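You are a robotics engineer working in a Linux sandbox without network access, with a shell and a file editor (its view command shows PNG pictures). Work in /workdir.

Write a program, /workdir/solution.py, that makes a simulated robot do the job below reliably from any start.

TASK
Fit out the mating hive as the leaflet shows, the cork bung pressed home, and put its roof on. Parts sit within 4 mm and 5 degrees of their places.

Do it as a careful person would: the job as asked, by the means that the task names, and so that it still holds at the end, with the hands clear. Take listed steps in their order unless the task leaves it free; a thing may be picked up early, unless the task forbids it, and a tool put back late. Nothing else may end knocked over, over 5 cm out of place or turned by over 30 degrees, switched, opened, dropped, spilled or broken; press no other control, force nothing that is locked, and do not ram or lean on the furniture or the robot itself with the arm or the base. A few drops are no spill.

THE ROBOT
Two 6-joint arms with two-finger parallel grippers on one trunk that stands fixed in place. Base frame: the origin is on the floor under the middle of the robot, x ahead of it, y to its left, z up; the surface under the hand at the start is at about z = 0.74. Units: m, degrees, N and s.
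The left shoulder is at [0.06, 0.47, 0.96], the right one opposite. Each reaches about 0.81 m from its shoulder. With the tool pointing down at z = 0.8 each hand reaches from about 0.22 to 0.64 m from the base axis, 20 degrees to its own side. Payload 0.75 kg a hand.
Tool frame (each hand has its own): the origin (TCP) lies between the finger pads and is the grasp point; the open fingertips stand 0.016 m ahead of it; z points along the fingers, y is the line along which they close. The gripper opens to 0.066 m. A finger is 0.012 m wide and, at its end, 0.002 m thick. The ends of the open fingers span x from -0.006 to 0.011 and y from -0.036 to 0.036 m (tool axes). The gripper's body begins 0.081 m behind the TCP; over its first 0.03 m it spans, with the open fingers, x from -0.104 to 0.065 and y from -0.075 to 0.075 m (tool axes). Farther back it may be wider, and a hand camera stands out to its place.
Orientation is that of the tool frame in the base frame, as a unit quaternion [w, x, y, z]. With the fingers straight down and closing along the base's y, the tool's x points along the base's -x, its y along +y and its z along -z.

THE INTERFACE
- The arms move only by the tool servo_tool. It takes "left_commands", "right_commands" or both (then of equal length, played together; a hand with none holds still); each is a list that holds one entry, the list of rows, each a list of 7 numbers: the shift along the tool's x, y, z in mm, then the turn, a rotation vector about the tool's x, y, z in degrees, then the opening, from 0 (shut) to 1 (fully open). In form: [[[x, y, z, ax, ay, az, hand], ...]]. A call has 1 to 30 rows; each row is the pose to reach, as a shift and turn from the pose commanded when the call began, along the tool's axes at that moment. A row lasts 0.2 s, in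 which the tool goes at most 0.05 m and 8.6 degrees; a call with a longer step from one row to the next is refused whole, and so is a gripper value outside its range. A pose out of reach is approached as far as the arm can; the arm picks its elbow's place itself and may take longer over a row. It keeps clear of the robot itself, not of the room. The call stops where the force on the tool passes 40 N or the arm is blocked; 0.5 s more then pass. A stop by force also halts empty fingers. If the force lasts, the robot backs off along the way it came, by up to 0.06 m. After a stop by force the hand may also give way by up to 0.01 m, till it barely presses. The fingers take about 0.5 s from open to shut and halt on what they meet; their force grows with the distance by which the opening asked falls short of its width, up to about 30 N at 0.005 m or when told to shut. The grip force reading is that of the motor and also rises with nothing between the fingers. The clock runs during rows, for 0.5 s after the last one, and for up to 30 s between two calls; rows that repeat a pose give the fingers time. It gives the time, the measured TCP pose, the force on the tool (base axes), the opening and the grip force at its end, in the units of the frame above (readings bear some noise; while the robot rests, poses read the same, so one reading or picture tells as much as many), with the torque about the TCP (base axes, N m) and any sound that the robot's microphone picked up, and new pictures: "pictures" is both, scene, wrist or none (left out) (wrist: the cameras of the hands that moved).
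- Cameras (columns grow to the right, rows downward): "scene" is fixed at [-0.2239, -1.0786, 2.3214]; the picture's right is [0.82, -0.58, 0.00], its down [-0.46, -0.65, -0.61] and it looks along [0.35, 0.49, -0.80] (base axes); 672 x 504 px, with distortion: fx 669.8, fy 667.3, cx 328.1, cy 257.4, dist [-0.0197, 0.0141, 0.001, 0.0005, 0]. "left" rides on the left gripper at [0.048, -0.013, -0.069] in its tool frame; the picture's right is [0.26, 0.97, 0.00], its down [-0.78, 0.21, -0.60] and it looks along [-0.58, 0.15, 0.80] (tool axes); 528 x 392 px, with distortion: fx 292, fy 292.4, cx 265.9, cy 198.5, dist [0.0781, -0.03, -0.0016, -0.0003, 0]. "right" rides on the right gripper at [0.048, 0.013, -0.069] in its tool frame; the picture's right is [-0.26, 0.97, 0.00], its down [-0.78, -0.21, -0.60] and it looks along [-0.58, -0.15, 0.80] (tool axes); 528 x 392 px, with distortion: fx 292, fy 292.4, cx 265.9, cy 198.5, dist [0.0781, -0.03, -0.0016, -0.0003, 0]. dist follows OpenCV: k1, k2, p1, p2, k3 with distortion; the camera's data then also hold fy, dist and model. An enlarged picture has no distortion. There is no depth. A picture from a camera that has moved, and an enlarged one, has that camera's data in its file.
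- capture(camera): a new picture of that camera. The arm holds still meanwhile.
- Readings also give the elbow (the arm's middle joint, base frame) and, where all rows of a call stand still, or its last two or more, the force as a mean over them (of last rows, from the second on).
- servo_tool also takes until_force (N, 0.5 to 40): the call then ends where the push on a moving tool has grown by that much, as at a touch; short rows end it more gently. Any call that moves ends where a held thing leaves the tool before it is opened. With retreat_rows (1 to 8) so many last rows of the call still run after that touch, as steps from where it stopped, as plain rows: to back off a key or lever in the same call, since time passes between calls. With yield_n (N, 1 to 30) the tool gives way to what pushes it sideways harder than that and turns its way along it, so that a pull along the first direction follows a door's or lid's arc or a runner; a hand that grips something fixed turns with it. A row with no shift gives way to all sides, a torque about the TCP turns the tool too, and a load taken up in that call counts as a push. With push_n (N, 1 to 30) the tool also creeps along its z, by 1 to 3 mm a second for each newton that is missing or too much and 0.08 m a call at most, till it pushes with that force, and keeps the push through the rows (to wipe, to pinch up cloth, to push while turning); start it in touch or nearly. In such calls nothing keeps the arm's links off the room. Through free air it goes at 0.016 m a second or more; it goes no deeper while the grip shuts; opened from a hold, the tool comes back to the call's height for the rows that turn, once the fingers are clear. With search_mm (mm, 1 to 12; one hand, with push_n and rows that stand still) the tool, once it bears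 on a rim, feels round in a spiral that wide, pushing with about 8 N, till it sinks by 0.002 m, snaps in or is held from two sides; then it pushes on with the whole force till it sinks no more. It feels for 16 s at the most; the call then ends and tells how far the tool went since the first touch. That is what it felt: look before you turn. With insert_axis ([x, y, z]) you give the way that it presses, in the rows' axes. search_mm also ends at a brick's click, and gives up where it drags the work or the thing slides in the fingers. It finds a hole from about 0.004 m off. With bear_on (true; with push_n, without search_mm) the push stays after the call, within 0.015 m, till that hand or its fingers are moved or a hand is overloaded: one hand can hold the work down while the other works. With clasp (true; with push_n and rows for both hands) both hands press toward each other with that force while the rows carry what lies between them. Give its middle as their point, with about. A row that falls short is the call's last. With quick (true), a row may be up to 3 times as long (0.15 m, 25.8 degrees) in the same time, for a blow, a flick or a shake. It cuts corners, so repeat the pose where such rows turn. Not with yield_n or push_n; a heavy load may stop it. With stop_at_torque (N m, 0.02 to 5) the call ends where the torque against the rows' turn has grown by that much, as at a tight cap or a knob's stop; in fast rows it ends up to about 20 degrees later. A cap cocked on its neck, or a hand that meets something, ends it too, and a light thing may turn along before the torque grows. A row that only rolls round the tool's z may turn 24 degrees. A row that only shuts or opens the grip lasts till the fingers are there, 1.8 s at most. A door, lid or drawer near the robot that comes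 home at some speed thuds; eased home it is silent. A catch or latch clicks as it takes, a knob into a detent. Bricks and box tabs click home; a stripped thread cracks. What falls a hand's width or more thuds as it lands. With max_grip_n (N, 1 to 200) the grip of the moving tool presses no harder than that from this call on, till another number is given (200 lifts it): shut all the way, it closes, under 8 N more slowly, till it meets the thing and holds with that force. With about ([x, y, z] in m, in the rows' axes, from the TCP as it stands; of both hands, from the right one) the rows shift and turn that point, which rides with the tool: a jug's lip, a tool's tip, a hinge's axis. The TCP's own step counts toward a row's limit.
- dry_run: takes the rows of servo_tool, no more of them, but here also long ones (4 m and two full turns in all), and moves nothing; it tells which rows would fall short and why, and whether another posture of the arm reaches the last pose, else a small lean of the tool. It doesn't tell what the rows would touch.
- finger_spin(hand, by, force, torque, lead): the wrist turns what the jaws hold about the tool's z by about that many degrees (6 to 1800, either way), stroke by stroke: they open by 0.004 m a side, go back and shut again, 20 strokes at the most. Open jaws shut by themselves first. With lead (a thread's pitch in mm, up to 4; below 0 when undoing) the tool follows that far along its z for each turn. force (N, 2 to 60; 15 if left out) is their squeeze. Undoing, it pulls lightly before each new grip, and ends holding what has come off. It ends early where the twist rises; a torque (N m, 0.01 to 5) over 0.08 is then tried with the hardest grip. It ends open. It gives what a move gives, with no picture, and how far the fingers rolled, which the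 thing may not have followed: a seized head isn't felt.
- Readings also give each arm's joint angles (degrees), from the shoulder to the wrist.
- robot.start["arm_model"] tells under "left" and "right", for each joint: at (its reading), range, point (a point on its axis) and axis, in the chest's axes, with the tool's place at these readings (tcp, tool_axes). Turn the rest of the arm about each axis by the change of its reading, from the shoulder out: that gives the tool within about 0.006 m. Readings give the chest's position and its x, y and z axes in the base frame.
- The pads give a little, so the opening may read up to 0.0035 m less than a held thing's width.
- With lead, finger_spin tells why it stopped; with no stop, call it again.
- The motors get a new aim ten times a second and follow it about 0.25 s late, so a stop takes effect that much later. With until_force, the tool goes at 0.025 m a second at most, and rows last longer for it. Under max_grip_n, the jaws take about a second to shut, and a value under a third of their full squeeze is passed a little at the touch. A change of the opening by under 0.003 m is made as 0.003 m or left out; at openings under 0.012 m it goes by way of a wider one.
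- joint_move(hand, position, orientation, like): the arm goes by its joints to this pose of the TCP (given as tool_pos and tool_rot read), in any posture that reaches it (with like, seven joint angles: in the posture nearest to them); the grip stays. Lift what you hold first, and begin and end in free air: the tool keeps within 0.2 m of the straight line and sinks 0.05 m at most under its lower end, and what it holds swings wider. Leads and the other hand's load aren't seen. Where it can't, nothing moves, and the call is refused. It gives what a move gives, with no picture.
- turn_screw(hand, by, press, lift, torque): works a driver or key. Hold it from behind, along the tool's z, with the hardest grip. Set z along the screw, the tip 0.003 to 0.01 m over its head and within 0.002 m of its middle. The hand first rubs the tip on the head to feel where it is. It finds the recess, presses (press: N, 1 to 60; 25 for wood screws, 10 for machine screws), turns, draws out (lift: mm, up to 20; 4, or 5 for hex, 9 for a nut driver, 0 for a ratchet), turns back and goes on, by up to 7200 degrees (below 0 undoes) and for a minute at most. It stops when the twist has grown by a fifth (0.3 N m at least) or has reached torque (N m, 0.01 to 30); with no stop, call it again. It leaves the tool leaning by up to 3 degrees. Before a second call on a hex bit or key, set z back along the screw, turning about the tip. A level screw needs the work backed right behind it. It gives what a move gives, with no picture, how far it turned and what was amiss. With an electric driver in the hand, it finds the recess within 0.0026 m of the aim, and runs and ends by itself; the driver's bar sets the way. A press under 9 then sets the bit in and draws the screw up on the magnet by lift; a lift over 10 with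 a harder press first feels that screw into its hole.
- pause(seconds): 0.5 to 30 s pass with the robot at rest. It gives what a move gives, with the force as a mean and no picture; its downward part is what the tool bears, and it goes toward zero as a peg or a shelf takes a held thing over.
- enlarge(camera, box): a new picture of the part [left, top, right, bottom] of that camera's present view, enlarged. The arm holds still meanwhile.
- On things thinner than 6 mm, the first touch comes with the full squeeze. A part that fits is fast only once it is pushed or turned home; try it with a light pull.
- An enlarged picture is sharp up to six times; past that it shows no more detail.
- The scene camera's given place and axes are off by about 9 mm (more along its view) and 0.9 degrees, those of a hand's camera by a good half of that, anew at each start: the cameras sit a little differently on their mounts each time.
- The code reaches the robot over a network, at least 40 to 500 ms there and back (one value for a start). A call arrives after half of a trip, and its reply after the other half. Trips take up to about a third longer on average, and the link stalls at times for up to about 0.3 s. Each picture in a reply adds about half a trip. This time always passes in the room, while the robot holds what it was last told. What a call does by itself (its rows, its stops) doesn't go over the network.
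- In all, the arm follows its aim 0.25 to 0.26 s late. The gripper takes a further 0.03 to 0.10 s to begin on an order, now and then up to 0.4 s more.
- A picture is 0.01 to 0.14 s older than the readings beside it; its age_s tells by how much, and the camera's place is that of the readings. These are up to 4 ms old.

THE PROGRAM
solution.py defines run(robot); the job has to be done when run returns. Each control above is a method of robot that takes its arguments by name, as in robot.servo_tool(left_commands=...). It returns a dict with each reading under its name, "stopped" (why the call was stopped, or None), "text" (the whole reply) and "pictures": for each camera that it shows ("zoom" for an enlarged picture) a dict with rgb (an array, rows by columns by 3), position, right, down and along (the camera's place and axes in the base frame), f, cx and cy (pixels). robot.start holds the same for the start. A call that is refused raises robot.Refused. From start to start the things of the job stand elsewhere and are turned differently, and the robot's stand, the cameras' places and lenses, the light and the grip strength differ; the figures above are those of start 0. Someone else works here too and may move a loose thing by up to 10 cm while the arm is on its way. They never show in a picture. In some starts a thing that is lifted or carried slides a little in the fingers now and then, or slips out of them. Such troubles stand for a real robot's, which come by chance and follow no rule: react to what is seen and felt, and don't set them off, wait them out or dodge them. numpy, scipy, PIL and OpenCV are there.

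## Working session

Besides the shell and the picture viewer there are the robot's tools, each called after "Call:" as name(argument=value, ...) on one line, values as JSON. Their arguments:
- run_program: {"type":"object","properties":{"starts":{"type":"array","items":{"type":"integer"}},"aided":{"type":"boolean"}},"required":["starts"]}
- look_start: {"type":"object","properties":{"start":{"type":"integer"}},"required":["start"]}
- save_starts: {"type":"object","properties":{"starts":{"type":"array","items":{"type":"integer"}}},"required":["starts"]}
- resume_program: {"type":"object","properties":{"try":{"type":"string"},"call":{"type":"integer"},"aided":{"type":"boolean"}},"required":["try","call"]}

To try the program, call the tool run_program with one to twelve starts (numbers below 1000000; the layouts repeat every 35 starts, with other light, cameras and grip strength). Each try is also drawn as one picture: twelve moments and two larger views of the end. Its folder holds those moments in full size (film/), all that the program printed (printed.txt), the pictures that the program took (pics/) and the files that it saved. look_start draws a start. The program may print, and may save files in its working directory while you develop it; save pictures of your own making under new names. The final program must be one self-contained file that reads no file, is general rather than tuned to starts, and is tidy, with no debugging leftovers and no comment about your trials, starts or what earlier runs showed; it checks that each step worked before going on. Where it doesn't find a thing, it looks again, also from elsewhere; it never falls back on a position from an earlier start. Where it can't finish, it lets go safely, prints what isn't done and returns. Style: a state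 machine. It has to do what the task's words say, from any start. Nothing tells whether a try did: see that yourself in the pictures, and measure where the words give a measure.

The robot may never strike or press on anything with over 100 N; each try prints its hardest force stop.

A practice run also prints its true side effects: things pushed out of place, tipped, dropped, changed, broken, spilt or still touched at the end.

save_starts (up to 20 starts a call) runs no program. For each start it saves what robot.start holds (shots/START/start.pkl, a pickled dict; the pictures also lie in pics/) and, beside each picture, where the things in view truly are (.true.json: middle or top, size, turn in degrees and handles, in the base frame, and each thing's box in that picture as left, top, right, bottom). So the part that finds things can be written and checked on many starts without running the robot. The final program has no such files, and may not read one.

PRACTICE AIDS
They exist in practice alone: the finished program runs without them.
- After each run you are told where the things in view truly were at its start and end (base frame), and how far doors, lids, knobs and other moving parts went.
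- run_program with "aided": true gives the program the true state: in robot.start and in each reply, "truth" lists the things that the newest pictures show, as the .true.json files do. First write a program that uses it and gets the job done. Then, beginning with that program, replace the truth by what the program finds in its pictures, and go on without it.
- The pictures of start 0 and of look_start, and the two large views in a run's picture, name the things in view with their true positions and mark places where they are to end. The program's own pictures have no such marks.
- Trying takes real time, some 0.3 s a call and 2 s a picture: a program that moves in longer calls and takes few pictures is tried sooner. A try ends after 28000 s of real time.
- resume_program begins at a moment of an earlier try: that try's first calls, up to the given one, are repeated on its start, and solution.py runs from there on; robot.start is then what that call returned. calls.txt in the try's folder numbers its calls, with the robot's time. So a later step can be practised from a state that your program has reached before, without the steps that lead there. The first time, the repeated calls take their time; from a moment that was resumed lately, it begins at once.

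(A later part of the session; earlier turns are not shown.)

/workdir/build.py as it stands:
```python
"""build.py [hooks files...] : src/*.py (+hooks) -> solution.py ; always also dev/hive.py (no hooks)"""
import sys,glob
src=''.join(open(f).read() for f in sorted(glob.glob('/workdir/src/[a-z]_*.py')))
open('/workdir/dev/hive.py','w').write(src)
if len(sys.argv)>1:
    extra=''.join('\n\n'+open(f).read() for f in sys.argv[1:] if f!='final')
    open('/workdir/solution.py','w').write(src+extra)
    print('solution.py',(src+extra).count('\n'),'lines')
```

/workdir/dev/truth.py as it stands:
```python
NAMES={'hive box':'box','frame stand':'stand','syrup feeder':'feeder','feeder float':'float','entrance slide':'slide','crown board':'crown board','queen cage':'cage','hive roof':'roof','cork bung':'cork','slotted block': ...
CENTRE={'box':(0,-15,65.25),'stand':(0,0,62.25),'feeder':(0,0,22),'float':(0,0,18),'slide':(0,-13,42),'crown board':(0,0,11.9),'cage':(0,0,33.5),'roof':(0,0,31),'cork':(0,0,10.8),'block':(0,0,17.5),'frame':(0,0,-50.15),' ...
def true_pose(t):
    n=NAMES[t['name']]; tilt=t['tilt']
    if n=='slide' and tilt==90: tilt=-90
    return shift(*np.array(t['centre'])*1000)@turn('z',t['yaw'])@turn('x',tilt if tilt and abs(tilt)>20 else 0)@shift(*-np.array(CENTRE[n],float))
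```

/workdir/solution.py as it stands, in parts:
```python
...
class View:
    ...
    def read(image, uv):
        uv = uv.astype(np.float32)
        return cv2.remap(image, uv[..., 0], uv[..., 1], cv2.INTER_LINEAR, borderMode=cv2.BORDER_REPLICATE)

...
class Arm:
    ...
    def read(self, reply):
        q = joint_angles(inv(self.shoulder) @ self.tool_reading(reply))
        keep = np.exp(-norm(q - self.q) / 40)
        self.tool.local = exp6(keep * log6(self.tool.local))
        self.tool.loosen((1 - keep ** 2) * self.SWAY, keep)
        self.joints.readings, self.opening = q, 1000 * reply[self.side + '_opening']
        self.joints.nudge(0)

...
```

```bash
cd /workdir && cat src/j_job.py
```

```text
# -------------------------------------------------------------------------------------------- job

class Lost(Exception):
    """A thing is not where it was believed to be."""


class Job:
    """The state machine. Each state is a method that returns the next state."""
    TROUBLES, LEGS = 25, 16         # how many are borne in all, and for one step
    NUDGES = (0, 0), (0, 0), (1, 0), (-1, 0), (0, 1), (0, -1), (0, 0)

    def __init__(self, robot):
        self.cell = Cell(robot)
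        self.eyes, self.planner = Eyes(self.cell), Planner(self.cell)
        self.finder, self.stager = Finder(self.cell, self.eyes), Stager(self.cell, self.planner)
        self.thing = self.goals = self.legs = self.site = self.trouble = self.failure = None
        self.haunts, self.troubles, self.attempts, self.pressed = [], 0, 0, False

    def run(self):
        state = self.survey
        while state:
            try:
                state = state()
            except (Lost, Stuck, Stopped, ValueError, self.cell.robot.Refused) as trouble:
                self.trouble, self.troubles = trouble, self.troubles + 1
                state = self.recover if self.troubles < self.TROUBLES + 5 else self.let_go

    # -- deciding

    def survey(self):
        self.finder.survey()
        return self.choose

    def choose(self):
        """Tick off a step that is done and take up the next, or first get the box to where the steps can be done."""
        cell = self.cell
        if self.failure or len(cell.fitted) == len(STEPS):
            return self.finish
        if self.finder.wanted():
            return self.give_up('not found: ' + ', '.join(thing.name for thing in self.finder.wanted()))
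        self.thing, site = cell.task()
        if seated(self.thing, site) and (self.pressed or self.thing.name != 'cork'):
            cell.fitted.append(self.thing)
            self.planner.tried.clear()
            self.attempts = 0
            return self.choose
        self.goals, self.haunts = [site], []
        urgent = self.planner.plan(self.thing, self.goals)[0] >= DEAR
        better = self.stager.better_place(urgent)
        if better:
            place, blockers = better
            if not blockers:
                self.thing, self.goals = cell.box, [Site(None, place, ())]
            elif urgent or len(cell.fitted) > 2:
                track = [(cell.box.shape, T) for T in self.stager.track(place)]
                self.thing, self.goals = blockers[0], self.planner.free_spots(blockers[0], track)
        return self.plan

    def plan(self):
        thing = self.thing
        self.legs = (self.stager.drag(self.goals[0].pose) if thing is self.cell.box else self.planner.plan(thing, self.goals))[1]
        if thing.holder:
            return self.carry if self.legs else self.shelve
        return self.reach if self.legs else self.give_up(f'no way to move the {thing.name}')

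    def shelve(self):
        """Put what is in the hand down somewhere; if it can't be set down properly, then just as it is held."""
        thing, planner = self.thing, self.planner
        self.goals = planner.berths(thing) + planner.free_spots(thing)
        self.legs = planner.plan(thing, self.goals)[1]
        if not self.legs:
            self.goals = planner.free_spots(thing, rests=[pose(rotation=thing.pose[:3, :3])])
            self.legs = planner.plan(thing, self.goals)[1]
        if not self.legs:
            self.failure = self.failure or f'no place to put the {thing.name} down'
        return self.carry if self.legs else self.let_go

    # -- taking

    def reach(self):
        thing, (arm, grip, _) = self.thing, self.legs[0]
        bodies = self.cell.room + self.cell.bodies(thing) + (arm.other.bodies() if thing.holder else [])
        cost = self.planner.postures(arm, thing, [grip], thing.whereabouts, bodies, True)[:, 0]
        arm.grip = grip._replace(tool=thing.kind.symmetry[cost.argmin()] @ grip.tool)
        expected = thing.pose @ arm.grip.tool
        hover = shift(z=HOVER) @ expected
        self.cell.travel(arm, hover, self.cell.widest_opening(arm, hover, grip.width))
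        if not self.eyes.look(arm.side, thing, *thing.bases[::-1]) or thing.bases and thing.bases[-1].missed:
            raise Lost(thing)
        distance, angle = apart(expected, thing.pose @ arm.grip.tool)
        return self.grasp if distance < 12 and angle < 8 or thing.holder else self.plan

    def grasp(self):
        thing, arm = self.thing, self.legs[0].arm
        self.planner.shun(arm, self.legs[0].grip.tool)
        self.attempts += 1
        if self.attempts > self.LEGS and not self.failure:
            return self.give_up(f'the {thing.name} does not get to its place')
        opening = self.cell.widest_opening(arm, thing.pose @ arm.grip.tool, arm.grip.width, arm.grip.width + 28)
        arm.glide(shift(z=22) @ thing.pose @ arm.grip.tool, jaws=opening)
        if self.eyes.look(arm.side, thing) is False:
            raise Lost(thing)
        T = thing.pose @ arm.grip.tool
        arm.settle(shift(z=22) @ T, 1.5)
        arm.glide(T, 8)
        arm.settle(T, 0.9, 4)
        arm.set_jaws(0)
        if not arm.has(arm.grip):
            arm.set_jaws(opening)
            raise Lost(thing)
        return self.drag if thing is self.cell.box else self.lift

    def lift(self):
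        thing, arm = self.thing, self.legs[0].arm
        giver, origin, T = thing.holder, thing.whereabouts, arm.tool.pose
        thing.hold(arm, arm.grip)
        arm.held, self.pressed = thing, False
        if giver:
            giver.held = None
            giver.set_jaws(giver.grip.width + 2 * ROOM)
            giver.glide(shift(z=HOVER) @ giver.tool.pose)
        else:
            self.haunts = [origin]
            arm.glide(shift(z=12) @ T, 6, free=False)
            arm.glide(shift(z=max(origin.rise, HOVER)) @ T)
        self.check_hold(arm)
        distance, angle = apart(inv(thing.local) @ PINCH, arm.grip.tool @ PINCH)
        return self.carry if distance < 4 and angle < 5 else self.plan

    def check_hold(self, arm):
        if not arm.has(arm.grip) or self.eyes.look(arm.side, arm.held) is False:
            raise Lost(arm.held)

    def drag(self):
        arm, grip, self.site = self.legs[0]
        self.thing.hold(arm, arm.grip)
        arm.held = self.thing
        arm.glide(self.tool_at(0), 10, free=False)
        self.site = Site(None, settled(self.thing, self.thing.pose), ())
        return self.release

    # -- bringing

    def tool_at(self, height, nudge=(0, 0)):
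        """The tool's pose with the held thing this high over its site. Over its rails, the slide keeps off the wall."""
        aside = -5 * (self.thing.name == 'slide' and self.site.base is self.cell.box and height > self.site.gates[-1] + 5)
        return shift(z=height) @ self.site.pose @ shift(*nudge) @ shift(y=aside) @ inv(self.thing.local)

    def carry(self):
        thing, (arm, grip, site) = self.thing, self.legs[0]
        if site.gates is None:
            self.cell.travel(arm, site.pose @ grip.tool)
            thing.loosen(thing.play(1))
            self.check_hold(arm)
            self.legs.pop(0)
            return self.reach
        bodies = self.cell.room + self.cell.bodies(thing)
        cost = self.planner.postures(arm, thing, [present_grip(thing)], site, bodies, False)[:, 0]
        if np.isinf(cost.min()):
            raise Stuck(f'the {thing.name} cannot be put down as it is held')
        self.site = site._replace(local=site.local @ thing.kind.symmetry[cost.argmin()])
        self.cell.travel(arm, self.tool_at(site.rise + 5))
        thing.loosen(thing.play(1))
        self.haunts = [self.site] + self.haunts[-1:]
        if site.gates:
            poses = [shift(z=gate + 3) @ self.site.pose for gate in site.gates]
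            _, T = self.eyes.vantage(arm.other, thing, poses, arm.bodies(arm.solve(self.tool_at(0))))
            if T is not None:
                self.cell.travel(arm.other, T)
        return self.insert

    def watch(self, arm):
        """Look at the held thing and its site from both hands."""
        bases, seen, missed = self.site.bases[::-1], [], []
        for side in (arm.other.side, arm.side):
            seen.append(self.eyes.look(side, self.thing, *bases))
            missed.append(bases and bases[0].missed)
        if not arm.has(arm.grip) or not any(seen):
            raise Lost(self.thing)
        if all(missed):
            raise Lost(bases[0])

    def align(self, arm, height, nudge):
        for _ in range(4):
            arm.settle(self.tool_at(height, nudge), 1.5, 2)
            self.watch(arm)
            error = arm.miss(self.tool_at(height, nudge))
            arm.settle(self.tool_at(height, nudge))
            if error < 2.5:
                return

    def height(self):
        return height_over(self.thing, self.site)

    def lower(self, arm, height, nudge=(0, 0)):
        """Go down to this height in stages, unless the thing is held up on the way."""
        start = self.height()
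        for stage in np.linspace(start, height, 2 + int(max(start - height, 0) / 32))[1:]:
            arm.glide(self.tool_at(stage, nudge), 6, free=False)
            if self.height() > max(stage, 0) + 5:
                return

    def enter(self, arm, gate, below, nudge):
        """Try to take the thing through a gate and on down to the height below. Its own weight does the last bit."""
        self.align(arm, gate + 3.5, nudge)
        self.lower(arm, max(gate - 7, -1.5), nudge)
        if self.thing.name == 'cork' and self.height() < gate - 0.5:
            any(arm.push(force) for force in (12, 20, 30))
            self.pressed = True
        self.thing.loosen(self.thing.play(1))
        self.watch(arm)
        if self.height() > gate - 2.5:
            return False
        if below < gate - 9:
            self.lower(arm, below)
        return self.height() < (1.8 if self.thing.name == 'cork' else max(below + 5, 10))

    def insert(self):
        arm, gates = self.thing.holder, self.site.gates
        if not gates:
            self.watch(arm)
            arm.glide(self.tool_at(6))
            arm.settle(self.tool_at(6), 1.5, 3)
            self.lower(arm, -1.5)
        for gate, below in zip(gates, [gate + 6 for gate in gates[1:]] + [-1.5]):
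            if not any(self.enter(arm, gate, below, nudge) for nudge in self.NUDGES):
                raise Stuck(f'the {self.thing.name} does not go in')
        return self.release

    def release(self):
        thing, arm = self.thing, self.thing.holder
        arm.set_jaws(arm.grip.width + 2 * SLACK + 1)
        arm.held = None
        thing.rest(self.site, 4 if thing is self.cell.box else 2.5)
        T = arm.tool.pose
        arm.glide(shift(z=15) @ T, 6, free=False)
        arm.glide(shift(z=HOVER) @ T)
        arm.set_jaws(self.cell.widest_opening(arm, arm.tool.pose, arm.grip.width))
        return self.verify

    def verify(self):
        """See where the thing has come to rest; from another side too if it does not show, or seems to sit badly."""
        thing, arm, site = self.thing, self.legs[0].arm, self.site
        seen = [self.eyes.look(side, thing, *site.bases[::-1]) for side in (arm.side, arm.other.side)[:1 + bool(site.gates)]]
        if not any(seen) or site.base and len(self.legs) == 1 and not seated(thing, site):
            if not self.eyes.inspect(thing) and not any(seen):
                raise Lost(thing)
        return self.plan if len(self.legs) > 1 else self.choose

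    # -- troubles

    def recover(self):
        """Draw the hands back from whatever they were doing, and go on from what is known."""
        for arm in self.cell.arms:
            thing = arm.held
            if thing is self.cell.box:
                arm.set_jaws(arm.grip.width + 2 * ROOM)
                arm.held = None
                thing.rest(Site(None, settled(thing, thing.pose), ()), 4)
            elif thing and not arm.has(arm.grip):
                arm.held = None
                thing.forget()
            if arm.tool.pose[2, 3] < BENCH + 200:
                with suppress(Stopped):
                    arm.glide(shift(z=HOVER) @ arm.tool.pose, 8, free=False)
        if self.troubles > self.TROUBLES and not self.failure:
            return self.give_up('too many troubles')
        if not self.thing:
            return self.survey
        for arm, grip, site in (self.legs or [])[:2]:
            self.planner.shun(arm, site.local @ arm.grip.tool if arm.held else grip.tool)
        if isinstance(self.trouble, Lost) or not self.thing.known:
            return self.seek
        return self.plan if self.thing.holder else self.choose

    def seek(self):
        """Find a lost thing: in the hand, where it last stood or was to go, or anywhere on the bench."""
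        thing = self.trouble.args[0] if isinstance(self.trouble, Lost) else self.thing
        near = thing.pose[:3, 3]
        for arm in self.cell.arms:
            arm.base.loosen(spread(2, 0.2))
        if thing.holder:
            thing.loosen(thing.play(6))
            self.eyes.inspect(thing)
            return self.plan
        for site in [thing.site] if thing.site else self.haunts:
            thing.rest(site, 3)
            if self.eyes.inspect(thing) and not (thing.bases and thing.bases[-1].missed):
                return self.plan if self.thing.holder else self.choose
        root = (thing.bases or [thing])[-1]
        lost = thing if root is not thing and self.eyes.inspect(root) else root
        if self.thing.holder:
            with suppress(Stuck):
                self.cell.stand_aside(self.thing.holder, near)
        lost.forget()
        self.finder.search(near)
        return self.plan if self.thing.holder and lost.known and not self.finder.wanted() else self.choose

    def give_up(self, reason):
        self.failure = self.failure or reason
        return self.shelve if self.thing and self.thing.holder else self.finish

    def let_go(self):
        """The last resort: lower what is held onto whatever is under it, and open the hand."""
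        for arm in self.cell.arms:
            if arm.held:
                ways = shift(z=-np.arange(0, 500, 2.0)) @ arm.tool.pose
                q = arm.solve(ways)
                free = np.isfinite(strain(q)) & (self.cell.gaps(arm, q, self.cell.obstacles(arm)) > 0)
                with suppress(Stopped, self.cell.robot.Refused):
                    arm.glide(ways[free.argmin()], 8, free=False)
                with suppress(Stopped, self.cell.robot.Refused):
                    arm.set_jaws(arm.grip.width + 2 * ROOM)
                    arm.glide(shift(z=HOVER) @ arm.tool.pose, 8, free=False)
        return self.report

    def finish(self):
        for arm in self.cell.arms:
            self.cell.park(arm)
        return self.report

    def report(self):
        left = [step[0] for step in STEPS[len(self.cell.fitted):]]
        print(f'Not done: {", ".join(left)} ({self.failure}).' if left else 'The hive is fitted out and roofed.')


def height_over(thing, site):
    """How far the corner of a thing that rides highest is over its place at the site."""
    return (apply(thing.pose, thing.shape.corners) - apply(site.pose, thing.shape.corners))[:, 2].max()


def seated(thing, site):
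    """Whether a thing sits at the site well within the task's bounds, with no corner riding up on anything."""
    site = min((site._replace(local=site.local @ S) for S in thing.kind.symmetry), key=lambda site: apart(site.pose, thing.pose)[1])
    distance, angle = apart(site.pose @ shift(*thing.shape.middle), thing.pose @ shift(*thing.shape.middle))
    if len(thing.kind.symmetry) > 2:
        angle = np.degrees(norm(site.pose[:3, 2] - thing.pose[:3, 2]))
    return thing.parent is site.base and distance < 3.3 and angle < 4 and height_over(thing, site) < 3


def run(robot):
    Job(robot).run()
```

```bash
cd /workdir && python3 build.py dev/truth.py dev/hooks.py && wc -l solution.py && grep -c "aided" solution.py; python3 -c "import ast;ast.parse(open('solution.py').read())"; cat dev/hooks.py | head -120; cp -r src /tmp/src_018
```

```text
solution.py 2186 lines
2186 solution.py
0
# ======== development hooks (not part of the final program)
import pickle, time, traceback
np.set_printoptions(precision=1, suppress=True, linewidth=200)
LOG, PICS, TRUTH, DEV = [], [], {}, {}
def log(*a):
    LOG.append('%4d %6.1f ' % (DEV.get('calls', 0), DEV.get('time', 0)) + ' '.join(str(x) for x in a))
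def deg6(t): return np.r_[t[:3], np.degrees(t[3:])]
class Spy:
    def __init__(self, robot):
        self._r, self.start, self.Refused = robot, robot.start, robot.Refused
        self.note(robot.start)
    def note(self, r):
        if r.get('truth'):
            DEV['truth'] = r['truth']; DEV.setdefault('history', []).append((DEV.get('calls', 0), r['truth']))
            names = {t['name'] for t in r['truth']}
            for n in names: TRUTH[n] = [t for t in r['truth'] if t['name'] == n] + [t for t in TRUTH.get(n, [])[sum(t['name'] == n for t in r['truth']):]]
        DEV['time'] = r.get('time_s', DEV.get('time', 0)); DEV['reply'] = r
        if 'left_tool_pos' in r: DEV['move'] = r
    def __getattr__(self, name):
        def call(**k):
            DEV['calls'] = DEV.get('calls', 0) + 1
            r = getattr(self._r, name)(**k); self.note(r)
            if r.get('stopped'): log('STOPPED', name, r['stopped'])
            for line in str(r.get('text', '')).splitlines():
                if any(w in line.lower() for w in ('sound', 'heard', 'short', 'slid', 'left the')): log('TEXT', line[:200])
            return r
        return call
def truth_error(thing):
    c = [true_pose(t) for t in DEV.get('truth', []) if NAMES.get(t['name']) == thing.name]
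    if not c: return ''
    m = lambda T: apply(T, CENTRE[thing.name])[0]
    T = min(c, key=lambda T: norm(m(T) - m(thing.pose)))
    t = [t for t in DEV['truth'] if NAMES.get(t['name']) == thing.name and np.allclose(true_pose(t), T)][0]
    return 'vs truth %s tilt %s/%.0f' % (m(thing.pose) - m(T), t['tilt'], np.degrees(np.arccos(np.clip(thing.pose[2, 2], -1, 1))))
def overlay(view, items, label):
    if not PICS or PICS[-1]['view'] is not view:
        if PICS: PICS[-1]['view'] = None
        PICS.append(dict(view=view, jpg=cv2.imencode('.jpg', np.ascontiguousarray(view.rgb[..., ::-1]).astype(np.uint8), [1, 93])[1], focal=view.focal, centre=view.centre, dots=[], label=[], call=DEV.get('calls'), fits=[]))
    PICS[-1]['dots'] += items; PICS[-1]['label'].append(label)
_follow, _match = Eyes.follow, View.match
def match(self, shape, M, covariance, bodies):
    m = _match(self, shape, M, covariance, bodies); DEV.setdefault('scores', []).append('%.2f/%.0f' % (m.score, surprise(M, m.pose, covariance)) if m else '-'); DEV['match'] = m
    return m
def follow(self, name, view, thing):
    cam = self.cameras[name]; before = thing.seen_from(cam)[0]; doubt = thing.doubt(cam); DEV['scores'] = []
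    r = _follow(self, name, view, thing); M = thing.seen_from(cam)[0]
    index = view.samples(thing.shape, M, self.screens(name, thing))
    overlay(view, [(view.pixels(apply(M, thing.shape.points[index])).astype(np.float16), r)], '%s %s' % (thing.name, DEV['scores']))
    PICS[-1]['fits'].append(dict(name=thing.name, before=before, after=M, doubt=doubt, camera=name, C=cam.pose, result=r, others=[(t.name, t.pose) for t in self.cell.things if t.known and t is not thing], arms=[(a.q, a.opening, a.tool.pose) for a in self.cell.arms]))
    log('  pic', len(PICS) - 1, name, thing.name, r, *DEV['scores'], 'len %.0f' % thing.shape.lengths[index].sum(), 'moved', deg6(log6(inv(before) @ M)), truth_error(thing))
    return r
Eyes.follow, View.match = follow, match
def traced(cls, name, text=None):
    f = getattr(cls, name)
    def g(self, *a, **k):
        t = time.process_time(); r = f(self, *a, **k)
        if text: log(text(self, r, *a), '(%.1fs)' % (time.process_time() - t) if time.process_time() - t > 2 else '')
        return r
    g.__name__ = name; setattr(cls, name, g)
def lean(g): return np.degrees(np.arccos(-g.tool[2, 2]))
def show(legs):
    f = lambda l: '%s%d>%s' % (l.arm.side[0].upper(), round(lean(l.grip)), 'air' if l.site.gates is None else l.site.base.name if l.site.base else '(%d,%d)' % tuple(l.site.local[:2, 3]))
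    return ' '.join(map(f, legs)) if legs else 'NONE'
traced(Planner, 'plan', lambda s, r, thing, goals: 'PLAN %s %.1f %s' % (thing.name, r[0], show(r[1])))
traced(Arm, 'settle', lambda s, r, T, *a: '    settle %s miss %.1f' % (s.side, s.miss(T)))
traced(Arm, 'swing', lambda s, r, p, *a: '    swing %s off %s' % (s.side, s.q - p[-1]))
traced(Arm, 'set_jaws', lambda s, r, o, *a: '    jaws %s %.0f -> %.1f force %s' % (s.side, o, s.opening, DEV['move'][s.side + '_finger_force']))
traced(Eyes, 'calibrate', lambda s, r, arm: 'calibrate %s %s %s %s' % (arm.side, arm.calibrated, DEV['scores'][-3:], deg6(log6(inv(arm.mount) @ arm.camera.local))))
traced(Job, 'lower', lambda s, r, arm, h, *a: '  lower %.1f height %.1f at %s' % (h, s.height(), deg6(log6(inv(s.site.pose) @ s.thing.pose))))
traced(Job, 'enter', lambda s, r, arm, g, *a: '  gate %.1f %s height %.1f at %s' % (g, r, s.height(), deg6(log6(inv(s.site.pose) @ s.thing.pose))))
traced(Job, 'check_hold', lambda s, r, arm: '  in hand %s' % deg6(log6(inv(PINCH) @ arm.held.local @ arm.grip.tool @ PINCH)))
traced(Stager, 'better_place', lambda s, r, u: 'STAGE %s' % ((r[0][:2, 3], [t.name for t in r[1]]) if r else None,))
traced(Arm, 'push', lambda s, r, f: '  push %s at %s force %s' % (f, deg6(log6(inv(DEV['job'].site.pose) @ DEV['job'].thing.pose)), DEV['move'][s.side + '_wrist_force']) )
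def true_off(thing, site):
    if not site.base: return ''
    root = site.bases[-1]; rel = inv(root.pose) @ site.pose
    R = [true_pose(t) for t in TRUTH.get({v: k for k, v in NAMES.items()}[root.name], [])]
    c = [t for t in DEV.get('truth', []) if NAMES.get(t['name']) == thing.name]
    if not R or not c: return ''
    R = min((R[0] @ h for h in HALF_TURN), key=lambda R: apart(R, root.pose)[1]); want = apply(R @ rel, CENTRE[thing.name])[0]
    t = min(c, key=lambda t: norm(np.array(t['centre']) * 1000 - want)); W = R @ rel
    return 'TRUE %s tilt %s yaw %.0f' % ((np.array(t['centre']) * 1000 - want) @ R[:3, :3], t['tilt'], (t['yaw'] - np.degrees(np.arctan2(W[1, 0], W[0, 0])) + 90) % 180 - 90)
traced(Job, 'verify', lambda s, r: 'RELEASED %s off %s %s' % (s.thing.name, deg6(log6(inv(s.site.pose) @ s.thing.pose)), true_off(s.thing, s.site)))
Thing.__repr__ = lambda s: s.name
_try_at, _spot = Finder.try_at, Finder.spot
def try_at(self, name, view, shape, T, size):
    r = _try_at(self, name, view, shape, T, size)
    if r[1] and (size < 2 or r[1].score > 0.45):
        ok = r[1].score > self.SURE.get(DEV['sought'].name, 0.5)
        overlay(view, [(view.pixels(apply(r[1].pose, shape.points[view.samples(shape, r[1].pose, self.eyes.screens(name))])).astype(np.float16), ok)], '%s %.2f' % (DEV['sought'].name[:5], r[1].score))
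        if size < 2: log('  pic', len(PICS) - 1, name, 'try', DEV['sought'].name, '%.2f %.2f' % (r[0], r[1].score), apply(self.eyes.cameras[name].pose @ r[1].pose, shape.middle)[0])
    return r
def spot(self, name, chart, thing, lenience):
    DEV['sought'] = thing; r = _spot(self, name, chart, thing, lenience)
    if r: log('FOUND', thing.name, thing.pose[:3, 3], truth_error(thing))
    return r
Finder.try_at, Finder.spot = try_at, spot
traced(Finder, 'look_down', lambda s, r, *a: 'look_down %s missing %s' % (np.array(a), s.missing()))
def stated(name):
    f = getattr(Job, name)
    def g(self, *a):
        log('==', name, self.thing.name if self.thing else '', *a, repr(self.trouble)[:150] if name == 'recover' else ''); return f(self, *a)
    setattr(Job, name, g)
for _n in ('reach', 'grasp', 'drag', 'carry', 'insert', 'shelve', 'release', 'recover', 'seek', 'give_up', 'finish', 'let_go'): stated(_n)
def run(robot):
    job = None
    try:
        job = Job(Spy(robot)); DEV['job'] = job
        DEV.get('main', Job.run)(job)
    except BaseException:
        log(traceback.format_exc()); print(traceback.format_exc()[-300:])
    finally:
        for p in PICS: p['view'] = None
        open('log.txt', 'w').write('\n'.join(LOG)); pickle.dump(dict(pics=PICS, data=DEV.get('data'), history=DEV.get('history')), open('log.pkl', 'wb'))
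        print('fitted', len(job.cell.fitted) if job else None, 'troubles', job.troubles if job else None, 'calls', DEV.get('calls'), 'cpu %.0f' % time.process_time())
```

Call:
run_program(starts=[140,142,143,144,153,155,156,157,159,147,148,152], aided=true)

```text
start 140: the program ran to its end; ended at 1298 s after 697 calls; force stops 0; side effects: none; picture: runs/018_start140/film.png
truly, at the start (base frame, m): hive box middle [0.395, -0.098, 0.805], turned 3.0 degrees; comb frame middle [0.361, 0.203, 0.814], turned -85.0 degrees; comb frame middle [0.365, 0.153, 0.814], turned -85.0 degrees; comb frame middle [0.369, 0.103, 0.814], turned -85.0 degrees; queen excluder middle [0.373, 0.053, 0.809], turned -85.0 degrees; syrup feeder middle [0.306, -0.278, 0.762], turned 10.0 degrees; feeder float middle [0.304, -0.387, 0.758], turned 133.0 degrees; feeder float middle [0.411, -0.244, 0.758], turned -104.0 degrees; entrance slide middle [0.404, -0.647, 0.744], turned -79.0 degrees; crown board middle [0.409, 0.383, 0.752], turned -83.0 degrees; queen cage middle [0.35, -0.43, 0.749], turned 4.0 degrees; hive roof middle [0.567, -0.443, 0.771], turned -70.0 degrees; cork bung middle [0.595, -0.071, 0.751], turned 36.0 degrees; frame stand middle [0.367, 0.128, 0.802], turned -85.0 degrees; slotted block middle [0.367, -0.502, 0.757], turned -88.0 degrees
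truly, at the end (base frame, m): hive box middle [0.377, -0.171, 0.805], turned 3.0 degrees; crown board middle [0.377, -0.156, 0.877], turned 3.0 degrees; hive roof middle [0.376, -0.155, 0.892], turned -177.0 degrees; slotted block middle [0.367, -0.503, 0.757], turned -88.0 degrees
The hive is fitted out and roofed.
fitted 12 troubles 0 calls 697 cpu 258

start 142: the program ran to its end; ended at 1885 s after 854 calls; force stops 0; side effects: none; picture: runs/018_start142/film.png
truly, at the start (base frame, m): hive box middle [0.513, -0.159, 0.805], turned -88.0 degrees; comb frame middle [0.417, 0.151, 0.814], turned -85.0 degrees; comb frame middle [0.422, 0.101, 0.814], turned -85.0 degrees; comb frame middle [0.426, 0.051, 0.814], turned -85.0 degrees; queen excluder middle [0.431, 0.001, 0.809], turned -85.0 degrees; syrup feeder middle [0.34, -0.335, 0.762], turned 152.0 degrees; feeder float middle [0.441, -0.364, 0.758], turned -83.0 degrees; feeder float middle [0.428, -0.445, 0.758], turned 58.0 degrees; entrance slide middle [0.643, -0.324, 0.744], turned 31.0 degrees; crown board middle [0.441, 0.307, 0.752], turned -159.0 degrees; queen cage middle [0.384, -0.237, 0.773], turned -39.0 degrees; hive roof middle [0.614, -0.547, 0.771], turned 81.0 degrees; cork bung middle [0.36, -0.108, 0.751], turned -40.0 degrees; frame stand middle [0.424, 0.076, 0.802], turned -85.0 degrees; slotted block middle [0.405, -0.555, 0.757], turned -90.0 degrees
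truly, at the end (base frame, m): hive box middle [0.515, -0.155, 0.805], turned -88.0 degrees; comb frame middle [0.527, -0.077, 0.814], turned -88.0 degrees; comb frame middle [0.529, -0.109, 0.814], turned -88.0 degrees; comb frame middle [0.53, -0.144, 0.814], turned -88.0 degrees; queen excluder middle [0.531, -0.177, 0.809], turned -88.0 degrees; syrup feeder middle [0.533, -0.223, 0.84], turned -88.0 degrees; feeder float middle [0.506, -0.225, 0.84], turned -112.0 degrees; feeder float middle [0.561, -0.223, 0.84], turned -30.0 degrees; entrance slide middle [0.444, -0.112, 0.796], turned -88.0 degrees; crown board middle [0.53, -0.155, 0.877], turned -88.0 degrees; queen cage middle [0.528, -0.093, 0.854], turned 36.0 degrees; hive roof middle [0.529, -0.156, 0.892], turned 92.0 degrees; slotted block middle [0.405, -0.555, 0.757], turned -90.0 degrees
The hive is fitted out and roofed.
fitted 12 troubles 2 calls 854 cpu 387

start 143: the program ran to its end; ended at 1253 s after 724 calls; force stops 0; side effects: none; picture: runs/018_start143/film.png
truly, at the start (base frame, m): hive box middle [0.48, -0.016, 0.805], turned -88.0 degrees; comb frame middle [0.481, 0.292, 0.814], turned -92.0 degrees; comb frame middle [0.479, 0.242, 0.814], turned -92.0 degrees; comb frame middle [0.477, 0.192, 0.814], turned -92.0 degrees; queen excluder middle [0.475, 0.142, 0.809], turned -92.0 degrees; syrup feeder middle [0.321, -0.117, 0.762], turned -176.0 degrees; feeder float middle [0.472, -0.235, 0.758], turned -99.0 degrees; feeder float middle [0.373, -0.291, 0.758], turned -109.0 degrees; entrance slide middle [0.406, -0.365, 0.765], turned 5.0 degrees; crown board middle [0.452, 0.439, 0.752], turned -10.0 degrees; queen cage middle [0.638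, -0.102, 0.773], turned 44.0 degrees; hive roof middle [0.617, -0.454, 0.771], turned -116.0 degrees; cork bung middle [0.584, -0.209, 0.751], turned -44.0 degrees; frame stand middle [0.478, 0.217, 0.802], turned -92.0 degrees; slotted block middle [0.372, -0.404, 0.757], turned -87.0 degrees
truly, at the end (base frame, m): hive box middle [0.48, -0.015, 0.805], turned -88.0 degrees; comb frame middle [0.493, 0.065, 0.814], turned -88.0 degrees; syrup feeder middle [0.498, -0.083, 0.84], turned -88.0 degrees; feeder float middle [0.47, -0.082, 0.84], turned 12.0 degrees; entrance slide middle [0.41, 0.028, 0.796], turned -88.0 degrees; crown board middle [0.496, -0.014, 0.877], turned -88.0 degrees; queen cage middle [0.494, 0.048, 0.854], turned -9.0 degrees; hive roof middle [0.495, -0.013, 0.892], turned -88.0 degrees; slotted block middle [0.372, -0.404, 0.757], turned -87.0 degrees
The hive is fitted out and roofed.
fitted 12 troubles 0 calls 724 cpu 254

start 144: the program ran to its end; ended at 1702 s after 846 calls; force stops 0; side effects: none; picture: runs/018_start144/film.png
truly, at the start (base frame, m): hive box middle [0.417, -0.096, 0.805], turned 0.0 degrees; comb frame middle [0.426, 0.235, 0.814], turned -74.0 degrees; comb frame middle [0.44, 0.187, 0.814], turned -74.0 degrees; comb frame middle [0.454, 0.139, 0.814], turned -74.0 degrees; queen excluder middle [0.469, 0.091, 0.809], turned -74.0 degrees; syrup feeder middle [0.585, -0.039, 0.762], turned -179.0 degrees; feeder float middle [0.393, -0.243, 0.758], turned 89.0 degrees; feeder float middle [0.471, -0.281, 0.758], turned 8.0 degrees; entrance slide middle [0.324, -0.349, 0.744], turned -118.0 degrees; crown board middle [0.493, 0.463, 0.752], turned 95.0 degrees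; queen cage middle [0.331, -0.231, 0.773], turned -42.0 degrees; hive roof middle [0.627, -0.406, 0.771], turned 81.0 degrees; cork bung middle [0.68, -0.169, 0.751], turned 99.0 degrees; frame stand middle [0.447, 0.163, 0.802], turned -74.0 degrees
truly, at the end (base frame, m): hive box middle [0.42, -0.252, 0.805], turned 0.0 degrees; comb frame middle [0.341, -0.238, 0.814], turned 0.0 degrees; comb frame middle [0.375, -0.237, 0.814], turned -180.0 degrees; comb frame middle [0.409, -0.237, 0.814], turned -180.0 degrees; queen excluder middle [0.442, -0.238, 0.809], turned 180.0 degrees; syrup feeder middle [0.488, -0.237, 0.84], turned -180.0 degrees; feeder float middle [0.488, -0.21, 0.84], turned 104.0 degrees; feeder float middle [0.489, -0.265, 0.84], turned 83.0 degrees; entrance slide middle [0.375, -0.322, 0.796], turned 0.0 degrees; crown board middle [0.419, -0.237, 0.877], turned 0.0 degrees; hive roof middle [0.42, -0.238, 0.892], turned 0.0 degrees; slotted block middle [0.405, -0.455, 0.757], turned -90.0 degrees
The hive is fitted out and roofed.
fitted 12 troubles 1 calls 846 cpu 499

start 153: the program ran to its end; ended at 1763 s after 920 calls; force stops 0; side effects: none; picture: runs/018_start153/film.png
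truly, at the start (base frame, m): hive box middle [0.561, -0.024, 0.805], turned 101.0 degrees; comb frame middle [0.392, 0.307, 0.814], turned -110.0 degrees; comb frame middle [0.375, 0.26, 0.814], turned -110.0 degrees; comb frame middle [0.358, 0.212, 0.814], turned -110.0 degrees; queen excluder middle [0.342, 0.165, 0.809], turned -110.0 degrees; syrup feeder middle [0.341, -0.234, 0.762], turned -91.0 degrees; feeder float middle [0.327, -0.31, 0.758], turned -77.0 degrees; feeder float middle [0.533, -0.218, 0.758], turned -55.0 degrees; entrance slide middle [0.334, -0.094, 0.744], turned -76.0 degrees; crown board middle [0.509, 0.527, 0.752], turned 47.0 degrees; queen cage middle [0.29, -0.491, 0.773], turned 135.0 degrees; hive roof middle [0.567, -0.385, 0.771], turned -170.0 degrees; cork bung middle [0.324, 0.052, 0.751], turned -1.0 degrees; frame stand middle [0.367, 0.236, 0.802], turned -110.0 degrees; slotted block middle [0.355, -0.405, 0.757], turned -90.0 degrees
truly, at the end (base frame, m): hive box middle [0.376, -0.134, 0.805], turned 100.0 degrees; comb frame middle [0.375, -0.214, 0.814], turned -80.0 degrees; syrup feeder middle [0.351, -0.068, 0.84], turned -80.0 degrees; feeder float middle [0.323, -0.073, 0.84], turned -4.0 degrees; entrance slide middle [0.452, -0.167, 0.796], turned 100.0 degrees; crown board middle [0.362, -0.137, 0.877], turned 100.0 degrees; hive roof middle [0.361, -0.137, 0.892], turned -80.0 degrees; cork bung middle [0.35, -0.071, 0.876], turned -110.0 degrees; slotted block middle [0.354, -0.405, 0.757], turned -90.0 degrees
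The hive is fitted out and roofed.
fitted 12 troubles 1 calls 920 cpu 427

start 155: the program ran to its end; ended at 1715 s after 774 calls; force stops 0; side effects: none; picture: runs/018_start155/film.png
truly, at the start (base frame, m): hive box middle [0.546, -0.085, 0.805], turned 81.0 degrees; comb frame middle [0.553, 0.279, 0.814], turned -83.0 degrees; comb frame middle [0.559, 0.23, 0.814], turned -83.0 degrees; comb frame middle [0.565, 0.18, 0.814], turned -83.0 degrees; queen excluder middle [0.571, 0.131, 0.809], turned -83.0 degrees; syrup feeder middle [0.405, -0.26, 0.762], turned -90.0 degrees; feeder float middle [0.332, -0.341, 0.758], turned 33.0 degrees; feeder float middle [0.412, -0.365, 0.758], turned -155.0 degrees; entrance slide middle [0.319, -0.416, 0.744], turned -3.0 degrees; crown board middle [0.472, 0.438, 0.752], turned 9.0 degrees; queen cage middle [0.324, -0.194, 0.773], turned -40.0 degrees; hive roof middle [0.561, -0.349, 0.771], turned -91.0 degrees; cork bung middle [0.383, -0.134, 0.751], turned 153.0 degrees; slotted block middle [0.405, -0.455, 0.757], turned -90.0 degrees; rubber ring middle [0.484, 1.04, 0.763], turned -90.0 degrees; frame stand middle [0.562, 0.205, 0.802], turned -83.0 degrees
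truly, at the end (base frame, m): hive box middle [0.393, -0.067, 0.805], turned 79.0 degrees; comb frame middle [0.365, -0.141, 0.814], turned -101.0 degrees; syrup feeder middle [0.393, 0.003, 0.84], turned -101.0 degrees; feeder float middle [0.421, -0.003, 0.84], turned -138.0 degrees; entrance slide middle [0.453, -0.124, 0.796], turned 79.0 degrees; crown board middle [0.379, -0.064, 0.877], turned 79.0 degrees; hive roof middle [0.379, -0.063, 0.892], turned -101.0 degrees; slotted block middle [0.405, -0.455, 0.757], turned -91.0 degrees
The hive is fitted out and roofed.
fitted 12 troubles 0 calls 774 cpu 347

start 156: the program ran to its end; ended at 1640 s after 836 calls; force stops 0; side effects: none; picture: runs/018_start156/film.png
truly, at the start (base frame, m): hive box middle [0.656, -0.116, 0.805], turned 172.0 degrees; comb frame middle [0.51, 0.179, 0.814], turned -90.0 degrees; comb frame middle [0.51, 0.129, 0.814], turned -90.0 degrees; comb frame middle [0.51, 0.079, 0.814], turned -90.0 degrees; queen excluder middle [0.511, 0.029, 0.809], turned -90.0 degrees; syrup feeder middle [0.489, -0.334, 0.762], turned -88.0 degrees; feeder float middle [0.38, -0.378, 0.758], turned -35.0 degrees; feeder float middle [0.446, -0.213, 0.758], turned 145.0 degrees; entrance slide middle [0.367, -0.478, 0.744], turned 176.0 degrees; crown board middle [0.522, 0.373, 0.752], turned 38.0 degrees; queen cage middle [0.728, -0.29, 0.773], turned 85.0 degrees; hive roof middle [0.669, -0.532, 0.771], turned -69.0 degrees; cork bung middle [0.433, -0.145, 0.751], turned 74.0 degrees; frame stand middle [0.51, 0.104, 0.802], turned -90.0 degrees
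truly, at the end (base frame, m): hive box middle [0.467, -0.265, 0.805], turned 172.0 degrees; entrance slide middle [0.521, -0.203, 0.796], turned 172.0 degrees; crown board middle [0.464, -0.279, 0.877], turned 172.0 degrees; hive roof middle [0.466, -0.279, 0.892], turned -8.0 degrees; slotted block middle [0.456, -0.505, 0.757], turned -90.0 degrees
The hive is fitted out and roofed.
fitted 12 troubles 0 calls 836 cpu 451

start 157: the program ran to its end; ended at 1092 s after 312 calls; force stops 0; side effects: none; picture: runs/018_start157/film.png
truly, at the start (base frame, m): hive box middle [0.544, -0.06, 0.805], turned 163.0 degrees; comb frame middle [0.402, 0.332, 0.814], turned -97.0 degrees; comb frame middle [0.396, 0.282, 0.814], turned -97.0 degrees; comb frame middle [0.39, 0.233, 0.814], turned -97.0 degrees; queen excluder middle [0.384, 0.183, 0.809], turned -97.0 degrees; syrup feeder middle [0.326, -0.159, 0.762], turned 31.0 degrees; feeder float middle [0.361, -0.289, 0.758], turned 136.0 degrees; feeder float middle [0.309, -0.497, 0.758], turned 125.0 degrees; entrance slide middle [0.3, -0.391, 0.764], turned 89.0 degrees; crown board middle [0.542, 0.494, 0.752], turned -169.0 degrees; queen cage middle [0.465, -0.519, 0.773], turned 20.0 degrees; hive roof middle [0.582, -0.315, 0.771], turned 178.0 degrees; cork bung middle [0.535, 0.141, 0.751], turned 104.0 degrees; frame stand middle [0.393, 0.257, 0.802], turned -97.0 degrees; slotted block middle [0.34, -0.397, 0.757], turned -91.0 degrees
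truly, at the end (base frame, m): hive box middle [0.544, -0.06, 0.805], turned 163.0 degrees; comb frame middle [0.402, 0.332, 0.814], turned -97.0 degrees; comb frame middle [0.396, 0.282, 0.814], turned -97.0 degrees; comb frame middle [0.39, 0.233, 0.814], turned -97.0 degrees; queen excluder middle [0.384, 0.183, 0.809], turned -97.0 degrees; syrup feeder middle [0.326, -0.159, 0.762], turned 31.0 degrees; feeder float middle [0.361, -0.289, 0.758], turned 136.0 degrees; feeder float middle [0.309, -0.497, 0.758], turned 125.0 degrees; entrance slide middle [0.3, -0.391, 0.764], turned 89.0 degrees; crown board middle [0.542, 0.494, 0.752], turned -169.0 degrees; queen cage middle [0.465, -0.519, 0.773], turned 20.0 degrees; hive roof middle [0.582, -0.315, 0.771], turned 178.0 degrees; cork bung middle [0.535, 0.141, 0.751], turned 104.0 degrees; slotted block middle [0.34, -0.397, 0.757], turned -91.0 degrees
Not done: feeder, float, float, excluder, frame, frame, frame, slide, crown board, cork, cage, roof (too many troubles).
fitted 0 troubles 26 calls 312 cpu 637

start 159: the program ran to its end; ended at 1342 s after 700 calls; force stops 0; side effects: none; picture: runs/018_start159/film.png
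truly, at the start (base frame, m): hive box middle [0.529, -0.025, 0.805], turned 3.0 degrees; comb frame middle [0.559, 0.267, 0.814], turned -86.0 degrees; comb frame middle [0.563, 0.217, 0.814], turned -86.0 degrees; comb frame middle [0.567, 0.168, 0.814], turned -86.0 degrees; queen excluder middle [0.57, 0.118, 0.809], turned -86.0 degrees; syrup feeder middle [0.359, -0.232, 0.762], turned -22.0 degrees; feeder float middle [0.39, -0.549, 0.758], turned 4.0 degrees; feeder float middle [0.457, -0.287, 0.758], turned -93.0 degrees; entrance slide middle [0.569, -0.443, 0.744], turned 77.0 degrees; crown board middle [0.515, 0.421, 0.752], turned 17.0 degrees; queen cage middle [0.449, -0.518, 0.773], turned 109.0 degrees; hive roof middle [0.624, -0.299, 0.771], turned -175.0 degrees; cork bung middle [0.343, -0.059, 0.751], turned -134.0 degrees; slotted block middle [0.405, -0.405, 0.757], turned -90.0 degrees
truly, at the end (base frame, m): hive box middle [0.421, -0.056, 0.805], turned 2.0 degrees; comb frame middle [0.342, -0.045, 0.814], turned -177.0 degrees; syrup feeder middle [0.489, -0.038, 0.84], turned -178.0 degrees; feeder float middle [0.491, -0.064, 0.84], turned 88.0 degrees; entrance slide middle [0.379, -0.127, 0.796], turned 2.0 degrees; crown board middle [0.421, -0.04, 0.877], turned 2.0 degrees; queen cage middle [0.36, -0.042, 0.854], turned -144.0 degrees; hive roof middle [0.421, -0.041, 0.892], turned -178.0 degrees; cork bung middle [0.489, -0.038, 0.876], turned 74.0 degrees; slotted block middle [0.405, -0.405, 0.757], turned -90.0 degrees
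The hive is fitted out and roofed.
fitted 12 troubles 0 calls 700 cpu 278

start 147: the program ran to its end; ended at 1238 s after 681 calls; force stops 0; side effects: none; picture: runs/018_start147/film.png
truly, at the start (base frame, m): hive box middle [0.617, -0.294, 0.805], turned 65.0 degrees; comb frame middle [0.465, 0.067, 0.814], turned -67.0 degrees; comb frame middle [0.485, 0.021, 0.814], turned -67.0 degrees; comb frame middle [0.505, -0.025, 0.814], turned -67.0 degrees; queen excluder middle [0.524, -0.071, 0.809], turned -67.0 degrees; syrup feeder middle [0.391, -0.47, 0.762], turned 55.0 degrees; feeder float middle [0.451, -0.242, 0.758], turned -165.0 degrees; feeder float middle [0.412, -0.767, 0.758], turned -75.0 degrees; entrance slide middle [0.317, -0.664, 0.744], turned -158.0 degrees; crown board middle [0.508, 0.299, 0.752], turned -7.0 degrees; queen cage middle [0.407, -0.564, 0.749], turned 6.0 degrees; hive roof middle [0.621, -0.666, 0.771], turned 166.0 degrees; cork bung middle [0.383, -0.156, 0.751], turned -89.0 degrees; frame stand middle [0.495, -0.002, 0.802], turned -67.0 degrees
truly, at the end (base frame, m): hive box middle [0.49, -0.343, 0.805], turned 66.0 degrees; entrance slide middle [0.535, -0.412, 0.796], turned 66.0 degrees; crown board middle [0.477, -0.336, 0.877], turned 66.0 degrees; hive roof middle [0.478, -0.337, 0.892], turned 66.0 degrees; slotted block middle [0.41, -0.644, 0.757], turned -86.0 degrees
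The hive is fitted out and roofed.
fitted 12 troubles 1 calls 681 cpu 286

start 148: the program ran to its end; ended at 1260 s after 699 calls; force stops 0; side effects: none; picture: runs/018_start148/film.png
truly, at the start (base frame, m): hive box middle [0.478, -0.057, 0.805], turned -91.0 degrees; comb frame middle [0.49, 0.266, 0.814], turned -90.0 degrees; comb frame middle [0.49, 0.216, 0.814], turned -90.0 degrees; comb frame middle [0.49, 0.166, 0.814], turned -90.0 degrees; queen excluder middle [0.49, 0.116, 0.809], turned -90.0 degrees; syrup feeder middle [0.32, -0.25, 0.762], turned -112.0 degrees; feeder float middle [0.312, -0.37, 0.758], turned 134.0 degrees; feeder float middle [0.442, -0.401, 0.758], turned 24.0 degrees; entrance slide middle [0.319, -0.575, 0.753], turned -129.0 degrees; crown board middle [0.383, 0.382, 0.752], turned 3.0 degrees; queen cage middle [0.456, -0.512, 0.773], turned -120.0 degrees; hive roof middle [0.583, -0.352, 0.771], turned 85.0 degrees; cork bung middle [0.347, -0.04, 0.751], turned 79.0 degrees; frame stand middle [0.49, 0.191, 0.802], turned -90.0 degrees; slotted block middle [0.33, -0.465, 0.757], turned -92.0 degrees
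truly, at the end (base frame, m): hive box middle [0.478, -0.054, 0.805], turned -91.0 degrees; comb frame middle [0.495, 0.024, 0.814], turned -91.0 degrees; syrup feeder middle [0.493, -0.123, 0.84], turned 89.0 degrees; feeder float middle [0.465, -0.124, 0.84], turned -67.0 degrees; entrance slide middle [0.41, -0.007, 0.796], turned -91.0 degrees; crown board middle [0.494, -0.055, 0.877], turned -91.0 degrees; hive roof middle [0.492, -0.054, 0.892], turned 89.0 degrees; cork bung middle [0.492, -0.122, 0.877], turned 78.0 degrees; slotted block middle [0.33, -0.465, 0.757], turned -92.0 degrees
The hive is fitted out and roofed.
fitted 12 troubles 0 calls 699 cpu 242

start 152: the program ran to its end; ended at 1568 s after 710 calls; force stops 0; side effects: none; picture: runs/018_start152/film.png
truly, at the start (base frame, m): hive box middle [0.507, -0.019, 0.805], turned -84.0 degrees; comb frame middle [0.397, 0.291, 0.814], turned -93.0 degrees; comb frame middle [0.394, 0.241, 0.814], turned -93.0 degrees; comb frame middle [0.392, 0.191, 0.814], turned -93.0 degrees; queen excluder middle [0.389, 0.141, 0.809], turned -93.0 degrees; syrup feeder middle [0.437, -0.262, 0.762], turned -78.0 degrees; feeder float middle [0.325, -0.3, 0.758], turned 174.0 degrees; feeder float middle [0.589, -0.253, 0.758], turned 147.0 degrees; entrance slide middle [0.341, -0.027, 0.744], turned -157.0 degrees; crown board middle [0.541, 0.454, 0.752], turned 89.0 degrees; queen cage middle [0.314, -0.16, 0.773], turned 16.0 degrees; hive roof middle [0.618, -0.409, 0.771], turned -179.0 degrees; cork bung middle [0.466, -0.167, 0.751], turned 175.0 degrees; frame stand middle [0.393, 0.216, 0.802], turned -93.0 degrees; slotted block middle [0.405, -0.405,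 0.757], turned -90.0 degrees
truly, at the end (base frame, m): hive box middle [0.505, -0.017, 0.805], turned -84.0 degrees; comb frame middle [0.513, 0.063, 0.814], turned 96.0 degrees; syrup feeder middle [0.527, -0.084, 0.84], turned -84.0 degrees; feeder float middle [0.502, -0.088, 0.84], turned -1.0 degrees; entrance slide middle [0.432, 0.02, 0.796], turned -84.0 degrees; crown board middle [0.521, -0.015, 0.877], turned -84.0 degrees; queen cage middle [0.516, 0.046, 0.854], turned 114.0 degrees; hive roof middle [0.521, -0.014, 0.892], turned 96.0 degrees; slotted block middle [0.405, -0.405, 0.757], turned -90.0 degrees
The hive is fitted out and roofed.
fitted 12 troubles 1 calls 710 cpu 325
```

```bash
cd /workdir; ./sm.py 018 2>&1 | cut -c1-260 | head -100
```

```text
140: feed floa box floa excl fram*1 fram fram slid slid crow crow*1 cork cage roof
142: <37 R feeder Lost(feeder)> feed floa floa excl fram fram fram*1 fram fram <496 R slide Lost(slide)> slid slid slid crow crow*1 cork cage roof*2
143: feed floa floa excl fram fram fram slid crow crow*3 cork cage roof
144: floa <94 R float Lost(float)> floa slid cage box feed floa floa excl fram*1 fram fram slid slid crow@690(1.5,0d|2.6) crow cork cage roof
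147: feed floa box <125 R float Lost(float)> floa excl fram fram fram slid*2@437(2.7,1d|1.1) slid crow crow*1 cork cage roof
148: feed floa floa excl fram*1 fram fram slid crow crow cork cage*1@643(1.6,0d|2.6) roof
152: feed floa floa excl*1 fram fram fram slid crow <576 R cork Lost(cork)> cork cage@657(1.1,1d|3.2) roof
153: <38 R feeder Lost(feeder)> feed feed floa floa floa x4 slid box excl fram fram fram x4 slid slid crow*1 cork cage roof
155: feed cork box floa floa excl fram fram fram*1@494(0.7,1d|2.6) slid@528(0.9,3d|1.6) slid crow cork cage roof
156: feed floa@154(2.6,0d|2.7) floa cork box excl fram fram fram slid slid crow crow cork cage roof
157: <109 R box Lost(box)> x26 <310 G box too many troubles>
159: cork box feed floa floa excl fram fram fram slid slid@491(2.5,2d|1.3) slid crow cork cage roof
```

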